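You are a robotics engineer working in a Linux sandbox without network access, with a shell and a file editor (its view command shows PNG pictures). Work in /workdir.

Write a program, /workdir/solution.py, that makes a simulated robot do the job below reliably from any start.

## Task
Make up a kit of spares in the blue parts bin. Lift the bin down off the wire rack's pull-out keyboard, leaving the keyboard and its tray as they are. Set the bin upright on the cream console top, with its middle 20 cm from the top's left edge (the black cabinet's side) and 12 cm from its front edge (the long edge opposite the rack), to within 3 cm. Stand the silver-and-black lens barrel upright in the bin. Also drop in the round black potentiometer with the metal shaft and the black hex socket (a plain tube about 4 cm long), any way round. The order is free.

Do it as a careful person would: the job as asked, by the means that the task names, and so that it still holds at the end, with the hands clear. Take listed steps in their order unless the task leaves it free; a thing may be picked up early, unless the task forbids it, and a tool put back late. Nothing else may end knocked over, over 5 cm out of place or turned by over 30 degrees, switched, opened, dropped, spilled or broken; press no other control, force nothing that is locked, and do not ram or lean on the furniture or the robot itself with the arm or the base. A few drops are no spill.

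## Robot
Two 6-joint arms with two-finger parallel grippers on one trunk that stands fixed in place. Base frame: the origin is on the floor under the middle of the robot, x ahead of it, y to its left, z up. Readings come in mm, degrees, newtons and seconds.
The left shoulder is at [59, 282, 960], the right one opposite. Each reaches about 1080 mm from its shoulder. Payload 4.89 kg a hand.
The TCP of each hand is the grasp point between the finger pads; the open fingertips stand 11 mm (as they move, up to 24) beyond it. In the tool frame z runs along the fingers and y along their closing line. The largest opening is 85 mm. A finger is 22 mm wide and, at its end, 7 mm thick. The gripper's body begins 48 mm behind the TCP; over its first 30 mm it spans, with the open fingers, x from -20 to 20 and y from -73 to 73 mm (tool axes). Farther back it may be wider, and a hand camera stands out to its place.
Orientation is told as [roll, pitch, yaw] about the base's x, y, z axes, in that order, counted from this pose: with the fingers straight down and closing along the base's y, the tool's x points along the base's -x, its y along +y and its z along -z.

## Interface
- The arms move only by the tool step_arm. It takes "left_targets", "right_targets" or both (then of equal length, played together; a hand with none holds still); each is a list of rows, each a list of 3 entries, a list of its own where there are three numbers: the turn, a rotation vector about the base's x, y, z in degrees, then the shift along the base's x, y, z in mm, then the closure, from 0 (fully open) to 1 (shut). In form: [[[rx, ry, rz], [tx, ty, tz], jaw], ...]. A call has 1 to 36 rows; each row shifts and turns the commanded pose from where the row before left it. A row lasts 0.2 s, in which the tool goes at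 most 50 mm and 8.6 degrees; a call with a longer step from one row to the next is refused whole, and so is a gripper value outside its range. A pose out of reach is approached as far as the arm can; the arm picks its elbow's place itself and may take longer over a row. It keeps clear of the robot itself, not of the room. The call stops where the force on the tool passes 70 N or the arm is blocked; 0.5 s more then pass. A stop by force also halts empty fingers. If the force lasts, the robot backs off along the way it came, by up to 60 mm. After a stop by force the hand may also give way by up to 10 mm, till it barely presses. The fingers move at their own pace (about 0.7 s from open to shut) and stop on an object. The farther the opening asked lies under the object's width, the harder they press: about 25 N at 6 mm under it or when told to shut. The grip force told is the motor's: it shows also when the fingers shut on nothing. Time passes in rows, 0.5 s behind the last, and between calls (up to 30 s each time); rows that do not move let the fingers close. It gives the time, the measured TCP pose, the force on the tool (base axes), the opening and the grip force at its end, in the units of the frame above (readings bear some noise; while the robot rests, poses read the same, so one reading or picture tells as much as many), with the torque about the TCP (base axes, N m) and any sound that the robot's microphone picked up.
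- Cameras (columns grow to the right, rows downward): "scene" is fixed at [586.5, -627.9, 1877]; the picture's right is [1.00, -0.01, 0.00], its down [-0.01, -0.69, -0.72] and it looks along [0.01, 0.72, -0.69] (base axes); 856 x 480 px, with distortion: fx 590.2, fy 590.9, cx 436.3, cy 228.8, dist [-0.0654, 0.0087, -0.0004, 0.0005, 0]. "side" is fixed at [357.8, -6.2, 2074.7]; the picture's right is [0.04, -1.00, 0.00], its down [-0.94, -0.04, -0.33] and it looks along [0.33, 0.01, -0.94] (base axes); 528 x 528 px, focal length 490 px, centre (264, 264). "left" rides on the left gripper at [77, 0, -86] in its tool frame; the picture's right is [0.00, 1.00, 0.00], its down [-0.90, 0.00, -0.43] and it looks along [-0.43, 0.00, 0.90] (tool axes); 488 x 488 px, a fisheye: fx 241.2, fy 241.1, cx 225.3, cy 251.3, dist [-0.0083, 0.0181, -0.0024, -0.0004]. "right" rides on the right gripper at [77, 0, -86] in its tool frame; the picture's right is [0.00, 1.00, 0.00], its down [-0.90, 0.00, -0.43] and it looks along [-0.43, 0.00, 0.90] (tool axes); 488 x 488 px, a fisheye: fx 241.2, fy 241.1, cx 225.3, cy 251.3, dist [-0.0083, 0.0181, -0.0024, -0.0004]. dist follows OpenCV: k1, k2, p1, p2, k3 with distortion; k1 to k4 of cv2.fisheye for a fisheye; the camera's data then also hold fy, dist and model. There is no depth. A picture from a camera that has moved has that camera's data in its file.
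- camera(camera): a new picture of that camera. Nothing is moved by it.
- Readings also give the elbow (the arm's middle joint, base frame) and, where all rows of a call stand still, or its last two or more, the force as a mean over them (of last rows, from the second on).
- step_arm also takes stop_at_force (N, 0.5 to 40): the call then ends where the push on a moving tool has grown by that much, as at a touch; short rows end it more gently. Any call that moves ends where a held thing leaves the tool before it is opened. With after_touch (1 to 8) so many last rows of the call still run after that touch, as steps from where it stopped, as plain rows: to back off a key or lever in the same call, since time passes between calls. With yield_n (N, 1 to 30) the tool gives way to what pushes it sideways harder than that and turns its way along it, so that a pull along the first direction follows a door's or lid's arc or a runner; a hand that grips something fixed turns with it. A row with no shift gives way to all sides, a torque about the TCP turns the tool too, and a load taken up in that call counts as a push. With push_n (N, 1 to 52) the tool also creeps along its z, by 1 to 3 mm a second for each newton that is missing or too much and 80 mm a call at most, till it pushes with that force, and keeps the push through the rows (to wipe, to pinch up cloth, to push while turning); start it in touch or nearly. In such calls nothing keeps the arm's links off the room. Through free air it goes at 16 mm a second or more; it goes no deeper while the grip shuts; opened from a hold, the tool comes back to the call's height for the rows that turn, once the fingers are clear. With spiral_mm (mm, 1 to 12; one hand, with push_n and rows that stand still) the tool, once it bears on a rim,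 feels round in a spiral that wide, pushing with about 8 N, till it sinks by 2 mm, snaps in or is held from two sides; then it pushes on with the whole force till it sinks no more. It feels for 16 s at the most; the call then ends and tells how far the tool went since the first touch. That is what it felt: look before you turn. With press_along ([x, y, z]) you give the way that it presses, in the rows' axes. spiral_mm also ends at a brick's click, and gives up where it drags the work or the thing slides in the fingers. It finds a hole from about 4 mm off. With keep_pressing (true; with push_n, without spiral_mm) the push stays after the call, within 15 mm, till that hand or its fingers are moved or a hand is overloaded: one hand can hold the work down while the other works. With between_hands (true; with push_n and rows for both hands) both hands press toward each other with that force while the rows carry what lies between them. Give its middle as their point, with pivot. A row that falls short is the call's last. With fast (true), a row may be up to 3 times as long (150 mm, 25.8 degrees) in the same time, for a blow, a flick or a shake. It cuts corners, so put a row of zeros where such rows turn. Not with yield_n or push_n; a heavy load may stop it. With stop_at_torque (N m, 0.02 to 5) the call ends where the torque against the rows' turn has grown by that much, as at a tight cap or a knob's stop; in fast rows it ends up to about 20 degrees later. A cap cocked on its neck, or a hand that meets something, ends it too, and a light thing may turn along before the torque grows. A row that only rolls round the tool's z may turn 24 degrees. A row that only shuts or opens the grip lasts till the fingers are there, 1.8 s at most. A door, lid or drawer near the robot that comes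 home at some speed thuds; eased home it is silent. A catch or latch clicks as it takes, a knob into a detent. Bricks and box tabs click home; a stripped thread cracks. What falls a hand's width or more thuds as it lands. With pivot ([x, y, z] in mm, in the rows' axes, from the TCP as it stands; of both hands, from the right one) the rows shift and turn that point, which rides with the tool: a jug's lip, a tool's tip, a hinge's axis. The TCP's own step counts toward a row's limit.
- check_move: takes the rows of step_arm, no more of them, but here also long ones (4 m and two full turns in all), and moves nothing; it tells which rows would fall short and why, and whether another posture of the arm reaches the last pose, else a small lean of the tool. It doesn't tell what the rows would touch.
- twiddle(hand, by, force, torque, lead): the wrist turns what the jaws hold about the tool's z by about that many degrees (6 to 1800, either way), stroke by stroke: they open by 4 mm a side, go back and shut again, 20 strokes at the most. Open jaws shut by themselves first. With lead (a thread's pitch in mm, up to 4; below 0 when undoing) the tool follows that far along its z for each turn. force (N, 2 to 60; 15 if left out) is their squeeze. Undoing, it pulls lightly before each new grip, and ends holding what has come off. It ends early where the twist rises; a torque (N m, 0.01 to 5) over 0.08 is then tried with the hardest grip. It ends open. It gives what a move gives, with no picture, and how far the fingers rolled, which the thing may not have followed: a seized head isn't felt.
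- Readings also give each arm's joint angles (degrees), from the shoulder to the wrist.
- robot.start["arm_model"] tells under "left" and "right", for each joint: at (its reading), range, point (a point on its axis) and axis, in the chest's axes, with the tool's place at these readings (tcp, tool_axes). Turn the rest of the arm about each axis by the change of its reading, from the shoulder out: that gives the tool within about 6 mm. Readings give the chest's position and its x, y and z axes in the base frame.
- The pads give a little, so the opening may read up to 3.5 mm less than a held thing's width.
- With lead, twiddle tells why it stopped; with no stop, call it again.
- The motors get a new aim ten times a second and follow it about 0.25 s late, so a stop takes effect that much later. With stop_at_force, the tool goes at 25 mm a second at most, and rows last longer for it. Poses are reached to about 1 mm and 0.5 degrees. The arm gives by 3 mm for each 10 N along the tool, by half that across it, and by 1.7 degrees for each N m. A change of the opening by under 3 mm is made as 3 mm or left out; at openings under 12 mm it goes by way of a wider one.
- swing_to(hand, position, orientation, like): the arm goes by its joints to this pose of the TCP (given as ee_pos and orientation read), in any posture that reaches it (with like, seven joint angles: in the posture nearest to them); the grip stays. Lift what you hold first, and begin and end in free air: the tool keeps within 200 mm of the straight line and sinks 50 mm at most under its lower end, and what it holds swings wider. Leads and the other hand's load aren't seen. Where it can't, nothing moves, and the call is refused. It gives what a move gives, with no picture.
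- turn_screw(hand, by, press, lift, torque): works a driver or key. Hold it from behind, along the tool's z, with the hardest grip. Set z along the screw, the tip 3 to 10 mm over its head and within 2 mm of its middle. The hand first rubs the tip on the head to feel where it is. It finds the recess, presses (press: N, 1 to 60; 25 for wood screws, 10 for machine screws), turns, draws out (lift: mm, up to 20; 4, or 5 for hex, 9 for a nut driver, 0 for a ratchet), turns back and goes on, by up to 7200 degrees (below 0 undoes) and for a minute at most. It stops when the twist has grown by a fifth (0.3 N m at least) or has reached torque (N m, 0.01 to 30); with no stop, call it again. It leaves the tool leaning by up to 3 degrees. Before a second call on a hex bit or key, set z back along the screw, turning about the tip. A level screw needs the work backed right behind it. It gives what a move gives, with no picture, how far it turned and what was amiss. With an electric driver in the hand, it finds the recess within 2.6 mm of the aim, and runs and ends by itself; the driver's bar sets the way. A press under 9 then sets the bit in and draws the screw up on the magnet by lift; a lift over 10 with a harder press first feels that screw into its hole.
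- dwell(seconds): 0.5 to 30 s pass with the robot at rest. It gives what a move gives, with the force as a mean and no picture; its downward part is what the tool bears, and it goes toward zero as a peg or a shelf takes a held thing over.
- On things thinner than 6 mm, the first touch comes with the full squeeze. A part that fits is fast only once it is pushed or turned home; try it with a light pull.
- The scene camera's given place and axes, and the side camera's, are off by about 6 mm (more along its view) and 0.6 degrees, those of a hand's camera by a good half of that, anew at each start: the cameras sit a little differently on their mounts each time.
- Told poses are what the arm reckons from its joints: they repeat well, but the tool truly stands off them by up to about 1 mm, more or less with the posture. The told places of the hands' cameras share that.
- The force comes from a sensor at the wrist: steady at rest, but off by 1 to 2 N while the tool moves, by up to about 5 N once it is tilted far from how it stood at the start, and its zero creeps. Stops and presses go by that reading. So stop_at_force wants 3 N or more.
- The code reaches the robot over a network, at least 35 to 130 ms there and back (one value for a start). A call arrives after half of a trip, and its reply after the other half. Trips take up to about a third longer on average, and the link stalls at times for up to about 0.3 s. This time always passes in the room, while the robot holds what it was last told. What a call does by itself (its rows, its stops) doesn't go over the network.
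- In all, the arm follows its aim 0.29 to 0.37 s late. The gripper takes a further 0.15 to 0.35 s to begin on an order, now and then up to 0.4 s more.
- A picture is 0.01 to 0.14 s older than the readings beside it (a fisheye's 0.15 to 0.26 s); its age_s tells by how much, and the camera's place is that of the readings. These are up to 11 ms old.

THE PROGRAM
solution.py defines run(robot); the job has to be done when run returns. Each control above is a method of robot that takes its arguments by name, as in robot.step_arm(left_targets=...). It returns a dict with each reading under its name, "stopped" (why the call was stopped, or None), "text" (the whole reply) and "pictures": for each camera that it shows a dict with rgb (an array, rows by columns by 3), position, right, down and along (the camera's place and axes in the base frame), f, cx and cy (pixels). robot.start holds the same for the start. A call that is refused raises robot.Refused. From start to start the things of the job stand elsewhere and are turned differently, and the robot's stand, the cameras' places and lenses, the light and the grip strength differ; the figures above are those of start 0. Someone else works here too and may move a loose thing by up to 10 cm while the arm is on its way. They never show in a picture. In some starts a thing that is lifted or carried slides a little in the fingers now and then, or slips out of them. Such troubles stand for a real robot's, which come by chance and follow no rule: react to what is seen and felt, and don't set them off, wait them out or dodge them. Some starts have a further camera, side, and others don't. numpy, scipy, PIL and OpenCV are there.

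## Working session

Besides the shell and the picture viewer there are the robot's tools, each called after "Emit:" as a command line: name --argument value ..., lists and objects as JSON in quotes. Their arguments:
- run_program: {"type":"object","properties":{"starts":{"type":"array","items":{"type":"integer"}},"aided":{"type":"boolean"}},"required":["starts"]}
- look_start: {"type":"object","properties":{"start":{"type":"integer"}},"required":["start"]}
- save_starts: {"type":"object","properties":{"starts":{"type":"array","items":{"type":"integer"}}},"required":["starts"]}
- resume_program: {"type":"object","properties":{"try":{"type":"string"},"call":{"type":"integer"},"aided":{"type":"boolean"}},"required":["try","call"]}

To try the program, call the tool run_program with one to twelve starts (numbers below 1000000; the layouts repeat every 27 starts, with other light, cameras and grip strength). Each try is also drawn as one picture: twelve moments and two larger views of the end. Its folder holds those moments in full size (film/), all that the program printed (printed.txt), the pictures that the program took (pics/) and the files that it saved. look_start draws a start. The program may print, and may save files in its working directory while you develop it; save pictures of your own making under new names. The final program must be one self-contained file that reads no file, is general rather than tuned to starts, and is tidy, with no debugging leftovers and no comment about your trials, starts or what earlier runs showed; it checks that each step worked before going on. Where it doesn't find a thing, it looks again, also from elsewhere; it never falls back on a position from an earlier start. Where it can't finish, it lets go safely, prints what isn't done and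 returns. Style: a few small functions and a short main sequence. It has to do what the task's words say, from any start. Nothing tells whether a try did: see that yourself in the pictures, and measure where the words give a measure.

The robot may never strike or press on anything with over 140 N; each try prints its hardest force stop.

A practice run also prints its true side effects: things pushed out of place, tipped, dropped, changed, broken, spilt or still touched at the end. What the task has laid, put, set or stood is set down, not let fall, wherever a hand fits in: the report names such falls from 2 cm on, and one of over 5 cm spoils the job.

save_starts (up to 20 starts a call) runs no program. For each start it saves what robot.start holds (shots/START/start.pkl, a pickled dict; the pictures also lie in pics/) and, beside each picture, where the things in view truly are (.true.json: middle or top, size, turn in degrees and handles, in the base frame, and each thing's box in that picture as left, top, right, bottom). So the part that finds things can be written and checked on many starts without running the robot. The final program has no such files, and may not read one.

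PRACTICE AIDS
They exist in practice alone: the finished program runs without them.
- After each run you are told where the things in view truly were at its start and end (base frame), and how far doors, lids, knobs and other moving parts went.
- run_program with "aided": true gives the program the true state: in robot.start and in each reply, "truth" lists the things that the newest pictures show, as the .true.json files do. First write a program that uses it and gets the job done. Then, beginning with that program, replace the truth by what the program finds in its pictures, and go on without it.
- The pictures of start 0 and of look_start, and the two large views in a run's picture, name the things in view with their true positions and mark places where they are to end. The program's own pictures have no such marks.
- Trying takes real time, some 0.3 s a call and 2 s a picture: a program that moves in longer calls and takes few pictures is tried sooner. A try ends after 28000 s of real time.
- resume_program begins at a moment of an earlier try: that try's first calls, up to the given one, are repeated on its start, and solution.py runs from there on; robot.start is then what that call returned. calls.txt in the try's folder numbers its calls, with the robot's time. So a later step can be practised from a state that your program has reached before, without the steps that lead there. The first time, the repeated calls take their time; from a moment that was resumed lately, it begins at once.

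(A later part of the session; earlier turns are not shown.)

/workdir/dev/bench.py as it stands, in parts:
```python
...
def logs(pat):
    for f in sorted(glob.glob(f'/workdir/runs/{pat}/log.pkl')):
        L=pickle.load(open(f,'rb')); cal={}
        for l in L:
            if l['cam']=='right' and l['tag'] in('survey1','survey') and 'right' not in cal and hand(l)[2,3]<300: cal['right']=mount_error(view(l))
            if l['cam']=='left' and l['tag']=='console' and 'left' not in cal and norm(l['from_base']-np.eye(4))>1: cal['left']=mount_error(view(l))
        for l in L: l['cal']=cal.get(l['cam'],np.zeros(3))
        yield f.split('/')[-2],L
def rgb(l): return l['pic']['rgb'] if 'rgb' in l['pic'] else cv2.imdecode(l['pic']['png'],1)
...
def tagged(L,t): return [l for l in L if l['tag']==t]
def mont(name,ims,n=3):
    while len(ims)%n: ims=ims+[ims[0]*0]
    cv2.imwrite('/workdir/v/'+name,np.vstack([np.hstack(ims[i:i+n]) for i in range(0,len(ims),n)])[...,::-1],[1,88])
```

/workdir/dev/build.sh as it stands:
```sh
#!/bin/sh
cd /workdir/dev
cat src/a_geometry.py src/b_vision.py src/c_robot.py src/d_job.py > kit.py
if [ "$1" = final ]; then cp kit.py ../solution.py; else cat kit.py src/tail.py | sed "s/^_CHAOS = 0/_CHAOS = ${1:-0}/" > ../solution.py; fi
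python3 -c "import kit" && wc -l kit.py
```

```bash
cd /workdir/runs; for s in 014_start70 015_start69; do echo == $s; grep -v "mount\|top " $s/out.txt | sed 's/cpu [0-9]*//; s/  */ /g' | cut -c1-200 ; done; cd ../dev; cat > t_trk.py <<'E'
from bench import *
ims=[]
for a in sys.argv[1:]:
    pat,tag,i=a.split(':'); n,L=next(logs(pat)); l=tagged(L,tag)[int(i)]; ims.append(cv2.resize(rgb(l)[110:380,90:360],None,fx=1.4,fy=1.4))
mont('m0.jpg',ims,4)
E
python3 t_trk.py 014_start70:track_lens:0 015_start69:track_potentiometer:0 013_start68:track_lens:3 013_start67:track_socket:1
```

```text
== 014_start70
 406 console err [ 3.3 -1.5] 0.06 yaw -45.0
 422 survey 1 bin [202. 119. 31.] e2 soc [241. 148. 12.]L e1 pot [241. 89. 16.]L e1 len [247. 220. 18.]L e1 ring:0.22 len90:0.43 soc90:0.69 soc0:0.26 pot90:0.47 pot0:0.21 
 422 plan lens NONE
 422 plan lens NONE
 422 plan bin left cost 0.0 op 36 head -0 z [0.0, 0.0, -1.0] room 25 goal [120. 85. 30.] room 34 
 449 track bin [-0.4 -0.8 -0.2] err [-2.1 -0.6 1. ]
 454 shut w 2.9 at [201. 46. 47.] F [-0.2, 0.1, 2.3]
 459 way 16 [201, 44, 130] [201, 44, 130] [120, 12, 124] [120, 12, 124]
 467 lowered to 1.1 w 2.9
 470 plan lens right cost 11.0 op 66 head -25 z [-0.37, 0.17, -0.91] room 11 goal [400. 100. 18.] room 11 
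 482 TRUTH moved socket [159.6 115.6 11. ] by 87
 482 TRUTH moved potentiometer [173.8 63.3 16. ] by 72
 482 TRUTH moved lens [243.6 223.9 18. ] by 6
 482 score 0.63
 482 track lens [-1.6 1.7 0. ] err [ 2.1 -2.3 0.5]
 489 shut w 46.0 at [247. 220. 25.] F [-2.1, -1.1, 6.9]
 492 way 16 [255, 217, 49] [255, 217, 49] [311, 101, 100] [401, 101, 100]
 504 lowered to 3.2 w 46.0
 526 survey 2 bin [120. 86. 32.] e2 soc [159. 116. 12.]L e1 pot [173. 64. 16.]L e1 len [397. 98. 18.]L e1 ring:0.22 len90:0.41 soc90:0.68 soc0:0.17 pot90:0.43 pot0:0.24 
 526 plan bin right cost 4.0 op 36 head 90 z [-0.0, 0.01, -1.0] room 15 goal [200. 120. 30.] room 34 
 547 track bin [ 0.7 -0.4 0.1] err [-0.8 -0.3 1.8]
 553 shut w 2.9 at [219. 85. 47.] F [-0.1, 0.3, 0.9]
 558 way 16 [219, 84, 131] [219, 84, 131] [298, 120, 124] [298, 120, 124]
 566 lowered to 1.7 w 2.9
 572 TRUTH moved socket [237.3 151.1 11. ] by 85
 572 TRUTH moved potentiometer [236.7 91. 16. ] by 69
 588 survey 3 bin [198. 122. 31.] e2 soc [236. 151. 12.]L e1 pot [236. 90. 16.]L e1 len [398. 98. 18.]L e1 ring:0.21 len90:0.42 soc90:0.68 soc0:0.15 pot90:0.49 pot0:0.22 
 588 plan lens right cost 12.2 op 57.0 head -246 z [-0.27, 0.61, -0.74] room 12 goal [158. 122. 27.] room 5 
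 619 score -0.08
 619 PRINT Looking again: the lens is not where it was.
 638 survey 4 bin [197. 122. 31.] e2 soc [237. 151. 12.]L e1 pot [236. 90. 16.]L e1 len [397. 98. 18.]L e1 ring:0.21 len90:0.42 soc90:0.67 soc0:0.15 pot90:0.48 pot0:0.2 
 638 plan lens right cost 12.2 op 57.0 head -247 z [-0.26, 0.62, -0.74] room 12 goal [157. 122. 27.] room 5 
 668 score -0.09
 668 track lens [0. 0. 0.] err [-0.1 -0.9 0.5]
 673 shut w 36.5 at [400. 94. 25.] F [0.5, -1.9, 7.6]
 676 way 16 [404, 82, 46] [404, 82, 46] [332, 122, 109] [162, 122, 109]
 696 lowered to 2.9 w 36.5
 720 survey 5 bin [198. 122. 31.] e2 soc [237. 151. 12.]L e1 pot [236. 91. 16.]L e1 len [153. 120. 27.]S e2 ring:0.52 soc90:0.67 soc0:0.03 pot90:0.44 pot0:0.14 
 736 PRINT The kit is made up.
== 015_start69
 429 console err [0.9 0. ] 0.0 yaw -45.0
 448 survey 1 bin [203. 118. 31.] e2 soc [277. 131. 12.]L e3 pot [311. 198. 22.]S e2 len [164. 114. 27.]S e3 ring:0.46 pot90:0.5 pot0:0.63 soc90:0.67 soc0:0.24 
 448 plan potentiometer right cost 0.2 op 43.0 head 45 z [0.07, 0.07, -0.99] room 3 goal [223. 118. 26.] room 12 
 464 score -0.0
 464 PRINT Looking again: the potentiometer is not where it was.
 485 survey 2 bin [203. 118. 31.] e2 soc [277. 131. 12.]L e3 pot [311. 197. 22.]S e2 len [164. 114. 27.]S e3 ring:0.5 pot90:0.49 pot0:0.66 soc90:0.67 soc0:0.21 
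 485 plan potentiometer right cost 0.2 op 43.0 head 45 z [0.07, 0.07, -0.99] room 3 goal [223. 118. 26.] room 11 
 501 score -0.0
 501 track potentiometer [0. 0. 0.] err [-1.6 -1.5 0. ]
 506 shut w 22.4 at [311. 197. 26.] F [0.2, -0.3, 1.2]
 509 way 16 [310, 196, 54] [310, 196, 104] [223, 118, 108] [223, 118, 108]
 518 lowered to 0.3 w 22.4
 542 survey 3 bin [203. 117. 31.] e2 soc [276. 129. 12.]L e3 pot [225. 119. 26.]S e1 len [164. 113. 27.]S e3 ring:0.48 pot90:0.2 pot0:0.44 soc90:0.63 soc0:0.3 
 560 PRINT The kit is made up.
```

View /workdir/v/m0.jpg

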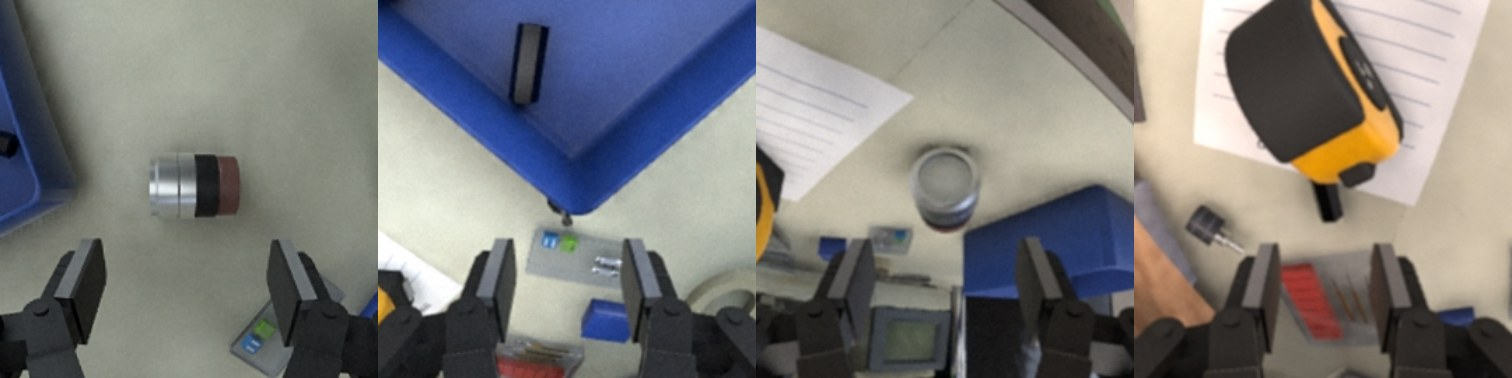

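```bash
cd /workdir/dev; cp -r src src_v3; ./build.sh 1; cat > sum.sh <<'E'
#!/bin/sh
# short story of a dev run
for d in "$@"; do echo "== $d"; grep -v "score\|mount\|top \|console\| way \| track \|arm stopped\|lowered" /workdir/runs/$d/out.txt | sed 's/cpu [0-9]*//; s/  */ /g; s/ring:.*//; s/ F \[.*//; s/\.\]/]/g; s/\. / /g; s/ head.*\] room/ room/; s/PRINT Looking again://; s/potentiometer/pot/' | cut -c1-150; done
E
chmod +x sum.sh
```

```text
958 kit.py
```

Emit:
run_program --starts '[71,72,73,74,75,76]' --aided true

```text
start 71: the program ran to its end; ended at 544 s after 248 calls; force stops 0; side effects: none; picture: runs/016_start71/film.png
truly, at the start (base frame, mm): parts bin top [825.0, 119.0, 1240.0], turned -45.0 degrees; console top top [615.0, 49.0, 920.0], turned -45.0 degrees; focus lens middle [587.0, -134.0, 943.0], turned 121.0 degrees; ten turn potentiometer middle [879.0, -73.0, 931.0], turned -70.0 degrees; hex socket middle [829.0, -74.0, 927.0], turned 80.0 degrees; tray keyboard escape key middle [753.0, 296.0, 1237.0], slid to -0.0 (shut 0.0, open 3.0); tray keyboard space key middle [775.0, 130.0, 1229.0], slid to -0.0 (shut 0.0, open 3.0); monitor menu button middle [807.0, 373.0, 1372.0], slid to -0.0 (shut 0.0, open 2.0); monitor minus button middle [825.0, 355.0, 1372.0], slid to -0.0 (shut 0.0, open 2.0); monitor plus button middle [842.0, 338.0, 1372.0], slid to -0.0 (shut 0.0, open 2.0); keyboard tray middle [824.0, 89.0, 1195.0], slid to 200.0 (shut 0.0, open 200.0); monitor size button middle [860.0, 320.0, 1372.0], slid to -0.0 (shut 0.0, open 2.0); tray keyboard middle [855.0, 111.0, 1217.0], turned -45.0 degrees; steel tweezers middle [751.0, 289.0, 923.0], turned -45.0 degrees; tweezer leg middle [751.0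, 296.0, 923.0], turned to -0.0 degrees (shut 0.0, open 4.0); monitor okay button middle [879.0, 301.0, 1372.0], slid to -0.0 (shut 0.0, open 2.0)
truly, at the end (base frame, mm): parts bin top [510.0, 85.0, 924.0], turned -45.0 degrees; console top top [615.0, 49.0, 920.0], turned -45.0 degrees; focus lens middle [480.0, 114.0, 947.0], turned 55.0 degrees; ten turn potentiometer middle [519.0, 34.0, 936.0], turned 36.0 degrees; hex socket middle [558.0, 78.0, 931.0], turned 15.0 degrees; right cabinet door middle [520.0, 765.0, 1331.0], turned to 0.0 degrees (shut 0.0, open 96.0); cabinet handle middle [375.0, 858.0, 1266.0], turned to -0.0 degrees (shut 0.0, open 80.0); tray keyboard escape key middle [753.0, 296.0, 1237.0], slid to -0.0 (shut 0.0, open 3.0); monitor menu button middle [807.0, 373.0, 1372.0], slid to -0.0 (shut 0.0, open 2.0)
truly, parts that move: tray keyboard escape key slides from 0 (shut) to 3 (open) mm: -0 at the start, -0 to -0 on the way, -0 at the end; tray keyboard space key slides from 0 (shut) to 3 (open) mm: -0 at the start, -0 to -0 on the way, -0 at the end; monitor menu button slides from 0 (shut) to 2 (open) mm: -0 at the start, -0 to -0 on the way, -0 at the end; monitor minus button slides from 0 (shut) to 2 (open) mm: -0 at the start, -0 to -0 on the way, -0 at the end; monitor plus button slides from 0 (shut) to 2 (open) mm: -0 at the start, -0 to -0 on the way, -0 at the end; keyboard tray slides from 0 (shut) to 200 (open) mm: 200 at the start, 200 to 200 on the way, 200 at the end; monitor size button slides from 0 (shut) to 2 (open) mm: -0 at the start, -0 to -0 on the way, -0 at the end; tweezer leg turns from 0 (shut) to 4 (open) degrees: -0 at the start, -0 to -0 on the way, -0 at the end
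Looking again: the right arm stopped short: None.
Looking again: the potentiometer was missed.
Looking again: the right arm stopped short: None.
Looking again: the right arm stopped short: None.
The kit is made up.

start 72: the program ran to its end; ended at 442 s after 196 calls; force stops 0; side effects: none; picture: runs/016_start72/film.png
truly, at the start (base frame, mm): parts bin top [826.0, 119.0, 1240.0], turned -45.0 degrees; console top top [615.0, 49.0, 920.0], turned -45.0 degrees; focus lens middle [582.0, -120.0, 943.0], turned -89.0 degrees; ten turn potentiometer middle [879.0, -73.0, 931.0], turned -70.0 degrees; hex socket middle [829.0, -74.0, 927.0], turned 80.0 degrees; tape measure middle [747.0, -116.0, 958.0], turned -45.0 degrees; record sheet middle [742.0, -132.0, 920.0], its own corners [[634.0, -130.0, 920.0], [733.0, -240.0, 920.0], [851.0, -133.0, 920.0], [752.0, -23.0, 921.0]], 100% lying open; gauge bar middle [833.0, -235.0, 922.0], turned -125.0 degrees
truly, at the end (base frame, mm): parts bin top [509.0, 81.0, 924.0], turned -45.0 degrees; console top top [615.0, 49.0, 920.0], turned -45.0 degrees; focus lens middle [479.0, 109.0, 947.0], turned 10.0 degrees; ten turn potentiometer middle [506.0, 36.0, 936.0], turned -148.0 degrees; hex socket middle [555.0, 85.0, 931.0], turned -44.0 degrees; right cabinet door middle [520.0, 765.0, 1331.0], turned to 0.0 degrees (shut 0.0, open 96.0); cabinet handle middle [375.0, 858.0, 1266.0], turned to -0.0 degrees (shut 0.0, open 80.0); tray keyboard escape key middle [753.0, 296.0, 1237.0], slid to -0.0 (shut 0.0, open 3.0); monitor menu button middle [807.0, 373.0, 1372.0], slid to -0.0 (shut 0.0, open 2.0)
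truly, parts that move: tray keyboard space key slides from 0 (shut) to 3 (open) mm: -0 at the start, -0 to -0 on the way, -0 at the end; fuse case lid turns from 0 (shut) to 160 (open) degrees: -0 at the start, -0 to -0 on the way, -0 at the end; keyboard tray slides from 0 (shut) to 200 (open) mm: 200 at the start, 200 to 200 on the way, 200 at the end; tip box lid turns from 0 (shut) to 150 (open) degrees: -0 at the start, -0 to -0 on the way, -0 at the end; tray keyboard escape key slides from 0 (shut) to 3 (open) mm: -0 at the start, -0 to -0 on the way, -0 at the end; right cabinet door turns from 0 (shut) to 96 (open) degrees: 0 at the start, 0 to 0 on the way, 0 at the end; cabinet handle turns from 0 (shut) to 80 (open) degrees: -0 at the start, -0 to -0 on the way, -0 at the end; monitor menu button slides from 0 (shut) to 2 (open) mm: -0 at the start, -0 to -0 on the way, -0 at the end
Looking again: the right arm stopped short: None.
Looking again: the right arm stopped short: None.
Looking again: the right arm stopped short: None.
The kit is made up.

start 73: the program ran to its end; ended at 569 s after 269 calls; force stops 0; side effects: none; picture: runs/016_start73/film.png
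truly, at the start (base frame, mm): parts bin top [790.0, 83.0, 1240.0], turned -45.0 degrees; console top top [580.0, 14.0, 920.0], turned -45.0 degrees; focus lens middle [604.0, -226.0, 943.0], turned -119.0 degrees; ten turn potentiometer middle [844.0, -108.0, 931.0], turned -70.0 degrees; hex socket middle [794.0, -109.0, 927.0], turned 80.0 degrees; tray keyboard escape key middle [718.0, 261.0, 1237.0], slid to -0.0 (shut 0.0, open 3.0); tray keyboard space key middle [740.0, 95.0, 1229.0], slid to -0.0 (shut 0.0, open 3.0); monitor minus button middle [789.0, 320.0, 1372.0], slid to -0.0 (shut 0.0, open 2.0); keyboard tray middle [788.0, 54.0, 1195.0], slid to 200.0 (shut 0.0, open 200.0); monitor okay button middle [843.0, 266.0, 1372.0], slid to -0.0 (shut 0.0, open 2.0); steel tweezers middle [716.0, 254.0, 923.0], turned -45.0 degrees; tweezer leg middle [716.0, 261.0, 923.0], turned to -0.0 degrees (shut 0.0, open 4.0); tray keyboard middle [820.0, 76.0, 1217.0], turned -45.0 degrees; black spudger middle [729.0, 277.0, 922.0], turned -34.0 degrees; terminal keyboard space key middle [879.0, 315.0, 1121.0], slid to -0.0 (shut 0.0, open 3.0); paper tape roll middle [732.0, 166.0, 926.0], turned -45.0 degrees
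truly, at the end (base frame, mm): parts bin top [475.0, 52.0, 924.0], turned -45.0 degrees; console top top [580.0, 14.0, 920.0], turned -45.0 degrees; focus lens middle [447.0, 82.0, 947.0], turned 2.0 degrees; ten turn potentiometer middle [490.0, 41.0, 936.0], turned -163.0 degrees; hex socket middle [526.0, 26.0, 931.0], turned 49.0 degrees; right cabinet door middle [484.0, 730.0, 1331.0], turned to 0.0 degrees (shut 0.0, open 96.0); cabinet handle middle [339.0, 823.0, 1266.0], turned to -0.0 degrees (shut 0.0, open 80.0); tray keyboard escape key middle [718.0, 261.0, 1237.0], slid to -0.0 (shut 0.0, open 3.0); monitor minus button middle [789.0, 320.0, 1372.0], slid to -0.0 (shut 0.0, open 2.0)
truly, parts that move: tray keyboard escape key slides from 0 (shut) to 3 (open) mm: -0 at the start, -0 to -0 on the way, -0 at the end; tray keyboard space key slides from 0 (shut) to 3 (open) mm: -0 at the start, -0 to -0 on the way, -0 at the end; monitor minus button slides from 0 (shut) to 2 (open) mm: -0 at the start, -0 to -0 on the way, -0 at the end; keyboard tray slides from 0 (shut) to 200 (open) mm: 200 at the start, 200 to 200 on the way, 200 at the end; monitor okay button slides from 0 (shut) to 2 (open) mm: -0 at the start, -0 to -0 on the way, -0 at the end; tweezer leg turns from 0 (shut) to 4 (open) degrees: -0 at the start, -0 to -0 on the way, -0 at the end; terminal keyboard space key slides from 0 (shut) to 3 (open) mm: -0 at the start, -0 to -0 on the way, -0 at the end; fuse case lid turns from 0 (shut) to 160 (open) degrees: -0 at the start, -0 to -0 on the way, -0 at the end
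Looking again: the right arm stopped short: None.
Looking again: the right arm stopped short: None.
Looking again: the potentiometer was missed.
Looking again: the right arm stopped short: None.
Looking again: the lens is not where it was.
The kit is made up.

start 74: the program ran to its end; ended at 511 s after 224 calls; force stops 0; side effects: none; picture: runs/016_start74/film.png
truly, at the start (base frame, mm): parts bin top [896.0, 118.0, 1240.0], turned -45.0 degrees; console top top [686.0, 49.0, 920.0], turned -45.0 degrees; focus lens middle [732.0, 162.0, 943.0], turned -145.0 degrees; ten turn potentiometer middle [950.0, -73.0, 931.0], turned -70.0 degrees; hex socket middle [900.0, -74.0, 927.0], turned 80.0 degrees; tape measure middle [818.0, -116.0, 958.0], turned -45.0 degrees
truly, at the end (base frame, mm): parts bin top [583.0, 81.0, 924.0], turned -45.0 degrees; console top top [686.0, 49.0, 920.0], turned -45.0 degrees; focus lens middle [553.0, 108.0, 947.0], turned -120.0 degrees; ten turn potentiometer middle [588.0, 32.0, 936.0], turned 113.0 degrees; hex socket middle [634.0, 75.0, 931.0], turned 15.0 degrees; right cabinet door middle [591.0, 765.0, 1331.0], turned to 0.0 degrees (shut 0.0, open 96.0); cabinet handle middle [446.0, 858.0, 1266.0], turned to -0.0 degrees (shut 0.0, open 80.0)
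truly, parts that move: tray keyboard space key slides from 0 (shut) to 3 (open) mm: -0 at the start, -0 to -0 on the way, -0 at the end; fuse case lid turns from 0 (shut) to 160 (open) degrees: -0 at the start, -0 to -0 on the way, -0 at the end; keyboard tray slides from 0 (shut) to 200 (open) mm: 200 at the start, 200 to 200 on the way, 200 at the end; tray keyboard escape key slides from 0 (shut) to 3 (open) mm: -0 at the start, -0 to -0 on the way, -0 at the end; tip box lid turns from 0 (shut) to 150 (open) degrees: -0 at the start, -0 to -0 on the way, -0 at the end; right cabinet door turns from 0 (shut) to 96 (open) degrees: 0 at the start, 0 to 0 on the way, 0 at the end; cabinet handle turns from 0 (shut) to 80 (open) degrees: -0 at the start, -0 to -0 on the way, -0 at the end; tweezer leg turns from 0 (shut) to 4 (open) degrees: -0 at the start, -0 to -0 on the way, -0 at the end
Looking again: the right arm stopped short: None.
Looking again: the right arm stopped short: None.
Looking again: the right arm stopped short: None.
The kit is made up.

start 75: the program ran to its end; ended at 890 s after 385 calls; force stops 0; side effects: none; picture: runs/016_start75/film.png
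truly, at the start (base frame, mm): parts bin top [790.0, 153.0, 1240.0], turned -45.0 degrees; console top top [580.0, 85.0, 920.0], turned -45.0 degrees; focus lens middle [590.0, -136.0, 943.0], turned -121.0 degrees; ten turn potentiometer middle [844.0, -37.0, 931.0], turned -70.0 degrees; hex socket middle [794.0, -38.0, 927.0], turned 80.0 degrees; tape measure middle [712.0, -80.0, 958.0], turned -45.0 degrees; record sheet middle [707.0, -96.0, 920.0], its own corners [[598.0, -95.0, 920.0], [697.0, -205.0, 920.0], [816.0, -98.0, 920.0], [717.0, 12.0, 921.0]], 100% lying open; gauge bar middle [797.0, -200.0, 922.0], turned -125.0 degrees
truly, at the end (base frame, mm): parts bin top [475.0, 122.0, 924.0], turned -45.0 degrees; console top top [580.0, 85.0, 920.0], turned -45.0 degrees; focus lens middle [445.0, 152.0, 947.0], turned 91.0 degrees; ten turn potentiometer middle [749.0, 62.0, 931.0], turned -83.0 degrees; hex socket middle [541.0, 101.0, 931.0], turned -5.0 degrees; right cabinet door middle [484.0, 800.0, 1331.0], turned to 0.0 degrees (shut 0.0, open 96.0); tray keyboard escape key middle [718.0, 331.0, 1237.0], slid to -0.0 (shut 0.0, open 3.0); monitor menu button middle [772.0, 408.0, 1372.0], slid to -0.0 (shut 0.0, open 2.0); monitor minus button middle [789.0, 391.0, 1372.0], slid to -0.0 (shut 0.0, open 2.0); cabinet handle middle [340.0, 893.0, 1266.0], turned to -0.0 degrees (shut 0.0, open 80.0); monitor plus button middle [807.0, 373.0, 1372.0], slid to -0.0 (shut 0.0, open 2.0)
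truly, parts that move: tray keyboard space key slides from 0 (shut) to 3 (open) mm: -0 at the start, -0 to -0 on the way, -0 at the end; fuse case lid turns from 0 (shut) to 160 (open) degrees: -0 at the start, -0 to -0 on the way, -0 at the end; keyboard tray slides from 0 (shut) to 200 (open) mm: 200 at the start, 200 to 200 on the way, 200 at the end; tray keyboard escape key slides from 0 (shut) to 3 (open) mm: -0 at the start, -0 to -0 on the way, -0 at the end; tip box lid turns from 0 (shut) to 150 (open) degrees: -0 at the start, -0 to -0 on the way, -0 at the end; right cabinet door turns from 0 (shut) to 96 (open) degrees: 0 at the start, 0 to 0 on the way, 0 at the end; monitor menu button slides from 0 (shut) to 2 (open) mm: -0 at the start, -0 to -0 on the way, -0 at the end; monitor minus button slides from 0 (shut) to 2 (open) mm: -0 at the start, -0 to -0 on the way, -0 at the end
Looking again: the right arm stopped short: None.
Looking again: the right arm stopped short: None.
Looking again: the potentiometer was missed.
Looking again: the potentiometer was missed.
Looking again: the right arm stopped short: None.
Looking again: the lens did not come up.
Looking again: the potentiometer was missed.
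Looking again: the potentiometer was missed.
Looking again: the potentiometer was missed.
Looking again: the lens is not where it was.
Not seen in place: the potentiometer.

start 76: the program ran to its end; ended at 436 s after 199 calls; force stops 0; side effects: none; picture: runs/016_start76/film.png
truly, at the start (base frame, mm): parts bin top [789.0, 82.0, 1240.0], turned -44.0 degrees; console top top [580.0, 14.0, 920.0], turned -45.0 degrees; focus lens middle [554.0, -116.0, 943.0], turned 6.0 degrees; ten turn potentiometer middle [844.0, -108.0, 931.0], turned -70.0 degrees; hex socket middle [794.0, -109.0, 927.0], turned 80.0 degrees; tray keyboard escape key middle [718.0, 261.0, 1237.0], slid to -0.0 (shut 0.0, open 3.0); tray keyboard space key middle [740.0, 95.0, 1229.0], slid to -0.0 (shut 0.0, open 3.0); monitor menu button middle [772.0, 337.0, 1372.0], slid to -0.0 (shut 0.0, open 2.0); monitor minus button middle [789.0, 320.0, 1372.0], slid to -0.0 (shut 0.0, open 2.0); monitor plus button middle [807.0, 302.0, 1372.0], slid to -0.0 (shut 0.0, open 2.0); monitor size button middle [825.0, 284.0, 1372.0], slid to -0.0 (shut 0.0, open 2.0); keyboard tray middle [789.0, 54.0, 1195.0], slid to 200.0 (shut 0.0, open 200.0); monitor okay button middle [844.0, 266.0, 1372.0], slid to -0.0 (shut 0.0, open 2.0); steel tweezers middle [716.0, 254.0, 923.0], turned -45.0 degrees; tape measure middle [712.0, -151.0, 958.0], turned -45.0 degrees; tweezer leg middle [716.0, 261.0, 923.0], turned to -0.0 degrees (shut 0.0, open 4.0)
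truly, at the end (base frame, mm): parts bin top [475.0, 54.0, 924.0], turned -44.0 degrees; console top top [580.0, 14.0, 920.0], turned -45.0 degrees; focus lens middle [443.0, 83.0, 947.0], turned -76.0 degrees; ten turn potentiometer middle [478.0, 4.0, 936.0], turned 120.0 degrees; hex socket middle [499.0, 65.0, 931.0], turned -11.0 degrees; right cabinet door middle [484.0, 730.0, 1331.0], turned to 0.0 degrees (shut 0.0, open 96.0); monitor menu button middle [772.0, 337.0, 1372.0], slid to -0.0 (shut 0.0, open 2.0); tray keyboard escape key middle [718.0, 261.0, 1237.0], slid to -0.0 (shut 0.0, open 3.0); monitor minus button middle [789.0, 320.0, 1372.0], slid to -0.0 (shut 0.0, open 2.0)
truly, parts that move: tray keyboard escape key slides from 0 (shut) to 3 (open) mm: -0 at the start, -0 to -0 on the way, -0 at the end; tray keyboard space key slides from 0 (shut) to 3 (open) mm: -0 at the start, -0 to -0 on the way, -0 at the end; monitor menu button slides from 0 (shut) to 2 (open) mm: -0 at the start, -0 to -0 on the way, -0 at the end; monitor minus button slides from 0 (shut) to 2 (open) mm: -0 at the start, -0 to -0 on the way, -0 at the end; monitor plus button slides from 0 (shut) to 2 (open) mm: -0 at the start, -0 to -0 on the way, -0 at the end; monitor size button slides from 0 (shut) to 2 (open) mm: -0 at the start, -0 to -0 on the way, -0 at the end; keyboard tray slides from 0 (shut) to 200 (open) mm: 200 at the start, 200 to 200 on the way, 200 at the end; monitor okay button slides from 0 (shut) to 2 (open) mm: -0 at the start, -0 to -0 on the way, -0 at the end
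Looking again: the right arm stopped short: None.
Looking again: the right arm stopped short: None.
Looking again: the right arm stopped short: None.
The kit is made up.
```

```bash
cd /workdir/dev; for s in 71 73; do grep -B4 "was missed" ../runs/016_start$s/out.txt | grep -v "score" | sed 's/  */ /g' | cut -c1-170; done; grep -v "score\|mount\|top \|console\| track \|arm stopped" ../runs/016_start75/out.txt | awk '/survey 4/{p=1} p' | sed 's/cpu [0-9]*//; s/  */ /g; s/\.\]/]/g; s/\. / /g; s/bin \[.* pot \[/pot [/; s/ring.*//; s/potentiometer/pot/' | cut -c1-150 | head -60
```

```text
 222 plan potentiometer right cost 18.2 op 43.0 head -236 z [-0.15, 0.51, -0.85] room 5 goal [200. 121. 16.] room 11 cpu 78
 242 track potentiometer [-1.2 0.3 0. ] err [-0.2 1.6 0.5]
 247 shut w 30.4 at [586. 256. 31.] F [-0.2, 0.2, -2.5]
 250 PRINT Looking again: the potentiometer was missed.
 199 plan potentiometer right cost 12.2 op 43.0 head -31 z [-0.35, 0.4, -0.85] room 10 goal [220. 92. 16.] room 11 cpu 61
 217 track potentiometer [0.4 0.2 0. ] err [ 2. -0.5 -0.5]
 220 stop right [614. 258. 58.] w 42.9 F [2.3, -1.0, 0.7] 
 221 PRINT Looking again: the potentiometer was missed.
 226 survey 4 pot [574 270 12]L e2 len [463 20 23]S e1 
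 226 plan pot right cost 11.2 op 43.0 head -219 z [-0.13, 0.34, -0.93] room 9 goal [220 122 16] room 11 
 251 shut w 23.1 at [587 259 31] F [0.0, -0.9, 2.0]
 254 way 16 [590, 251, 57] [590, 251, 57] [313, 166, 113] [223, 106, 113]
 261 CHAOS drop pot [299 157 112]
 281 survey 5 pot [435 272 12]L e1 len [463 20 23]S e1 
 281 plan pot right cost 13.2 op 64 head 56 z [0.28, 0.41, -0.87] room 9 goal [220 122 16] room 10 
 307 PRINT Looking again: the pot was missed.
 326 survey 6 pot [436 273 12]L e1 len [464 20 23]S e2 
 326 plan pot right cost 8.2 op 43.0 head -219 z [-0.13, 0.34, -0.93] room 6 goal [220 122 16] room 16 
 350 PRINT Looking again: the pot was missed.
 374 survey 7 pot [436 273 12]L e1 len [463 20 23]S e1 
 374 plan lens right cost 0.0 op 57.0 head 75 z [0.0, 0.0, -1.0] room 24 goal [160 122 27] room 12 
 396 shut w 36.4 at [462 20 35] F [0.1, -0.8, -0.4]
 398 way 16 [463, 21, 63] [463, 81, 63] [330, 122, 117] [160, 122, 117]
 404 CHAOS drop lens [463 51 63]
 427 survey 8 pot [435 274 12]L e1 len [531 51 18]L e2 
 427 plan lens NONE
 427 plan lens right cost 0.0 op 57.0 head 41 z [0.0, 0.0, -1.0] room 11 goal [400 100 18] room 11 
 467 shut w 36.4 at [532 51 24] F [-0.2, 0.9, 3.1]
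 470 PRINT Looking again: the lens did not come up.
 476 TRUTH moved lens [533.3 54.6 18 ] by 5
 492 survey 9 pot [436 273 12]L e1 len [535 54 18]L e2 
 492 plan lens NONE
 492 plan lens right cost 0.0 op 57.0 head 40 z [0.0, 0.0, -1.0] room 11 goal [400 100 18] room 11 
 530 shut w 36.7 at [535 55 24] F [-0.2, 1.1, 4.9]
 533 way 16 [535, 54, 50] [535, 54, 50] [400, 100, 100] [400, 100, 100]
 545 lowered to 1.4 w 36.7
 570 survey 10 pot [436 274 12]L e1 len [402 98 18]L e3 
 570 plan pot right cost 14.2 op 43.0 head -244 z [0.03, 0.37, -0.93] room 9 goal [220 122 16] room 15 
 598 PRINT Looking again: the pot was missed.
 619 survey 11 pot [436 274 12]L e1 len [401 98 18]L e3 
 619 plan pot right cost 11.2 op 43.0 head -52 z [-0.04, 0.36, -0.93] room 10 goal [240 92 16] room 9 
 652 PRINT Looking again: the pot was missed.
 676 survey 12 pot [435 273 12]L e1 len [401 98 18]L e3 
 676 plan pot right cost 14.2 op 43.0 head -245 z [0.04, 0.36, -0.93] room 6 goal [220 122 16] room 15 
 708 PRINT Looking again: the pot was missed.
 729 survey 13 pot [436 273 12]L e1 len [402 98 18]L e3 
 729 plan lens right cost 12.2 op 57.0 head -210 z [-0.58, 0.33, -0.74] room 10 goal [160 122 27] room 5 
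 764 PRINT Looking again: the lens is not where it was.
 786 survey 14 pot [436 273 12]L e1 len [401 98 18]L e3 
 786 plan lens right cost 12.2 op 57.0 head -212 z [-0.57, 0.35, -0.74] room 9 goal [160 122 27] room 5 
 826 shut w 36.4 at [405 95 24] F [-1.5, -0.8, 3.6]
 828 way 16 [416, 88, 46] [416, 88, 46] [334, 122, 109] [164, 122, 109]
 850 lowered to 3.0 w 36.4
 875 survey 15 pot [435 273 12]L e1 len [158 120 27]S e3 
 890 PRINT Not seen in place: the pot.
```

```bash
cd /workdir/dev; ls; cat build.sh; wc -l src/*; ls /workdir/runs | tail -30
```

```text
aided1.py
b_bin.py
b_lens.py
b_parts.py
b_post.py
base.py
bench.py
build.sh
cam.py
common.py
crops.py
data.py
ed.py
exp_touch.py
heights47.npy
kin.py
kit.py
meas.py
mk.sh
mock.py
motion.py
parts.py
reach.py
src
src_v1
src_v2
src_v3
sum.sh
t_bin.py
t_binbias.py
t_cal.py
t_cal2.py
t_cl.py
t_diag.py
t_hold.py
t_l2.py
t_l3.py
t_last.py
t_lying.py
t_maps.py
t_parts.py
t_ring.py
t_ring2.py
t_rust.py
t_stuck.py
t_top.py
t_track.py
t_trk.py
t_way.py
vis.py
#!/bin/sh
cd /workdir/dev
cat src/a_geometry.py src/b_vision.py src/c_robot.py src/d_job.py > kit.py
if [ "$1" = final ]; then cp kit.py ../solution.py; else cat kit.py src/tail.py | sed "s/^_CHAOS = 0/_CHAOS = ${1:-0}/" > ../solution.py; fi
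python3 -c "import kit" && wc -l kit.py
  170 src/a_geometry.py
  307 src/b_vision.py
  187 src/c_robot.py
  294 src/d_job.py
  103 src/tail.py
 1061 total
008_start50
008_start51
008_start52
009_start0
010_start53
010_start54
010_start55
010_start56
010_start57
010_start58
011_start59
011_start60
011_start61
011_start62
012_start63
012_start64
012_start65
012_start66
013_start67
013_start68
013_start69
013_start70
014_start70
015_start69
016_start71
016_start72
016_start73
016_start74
016_start75
016_start76
```

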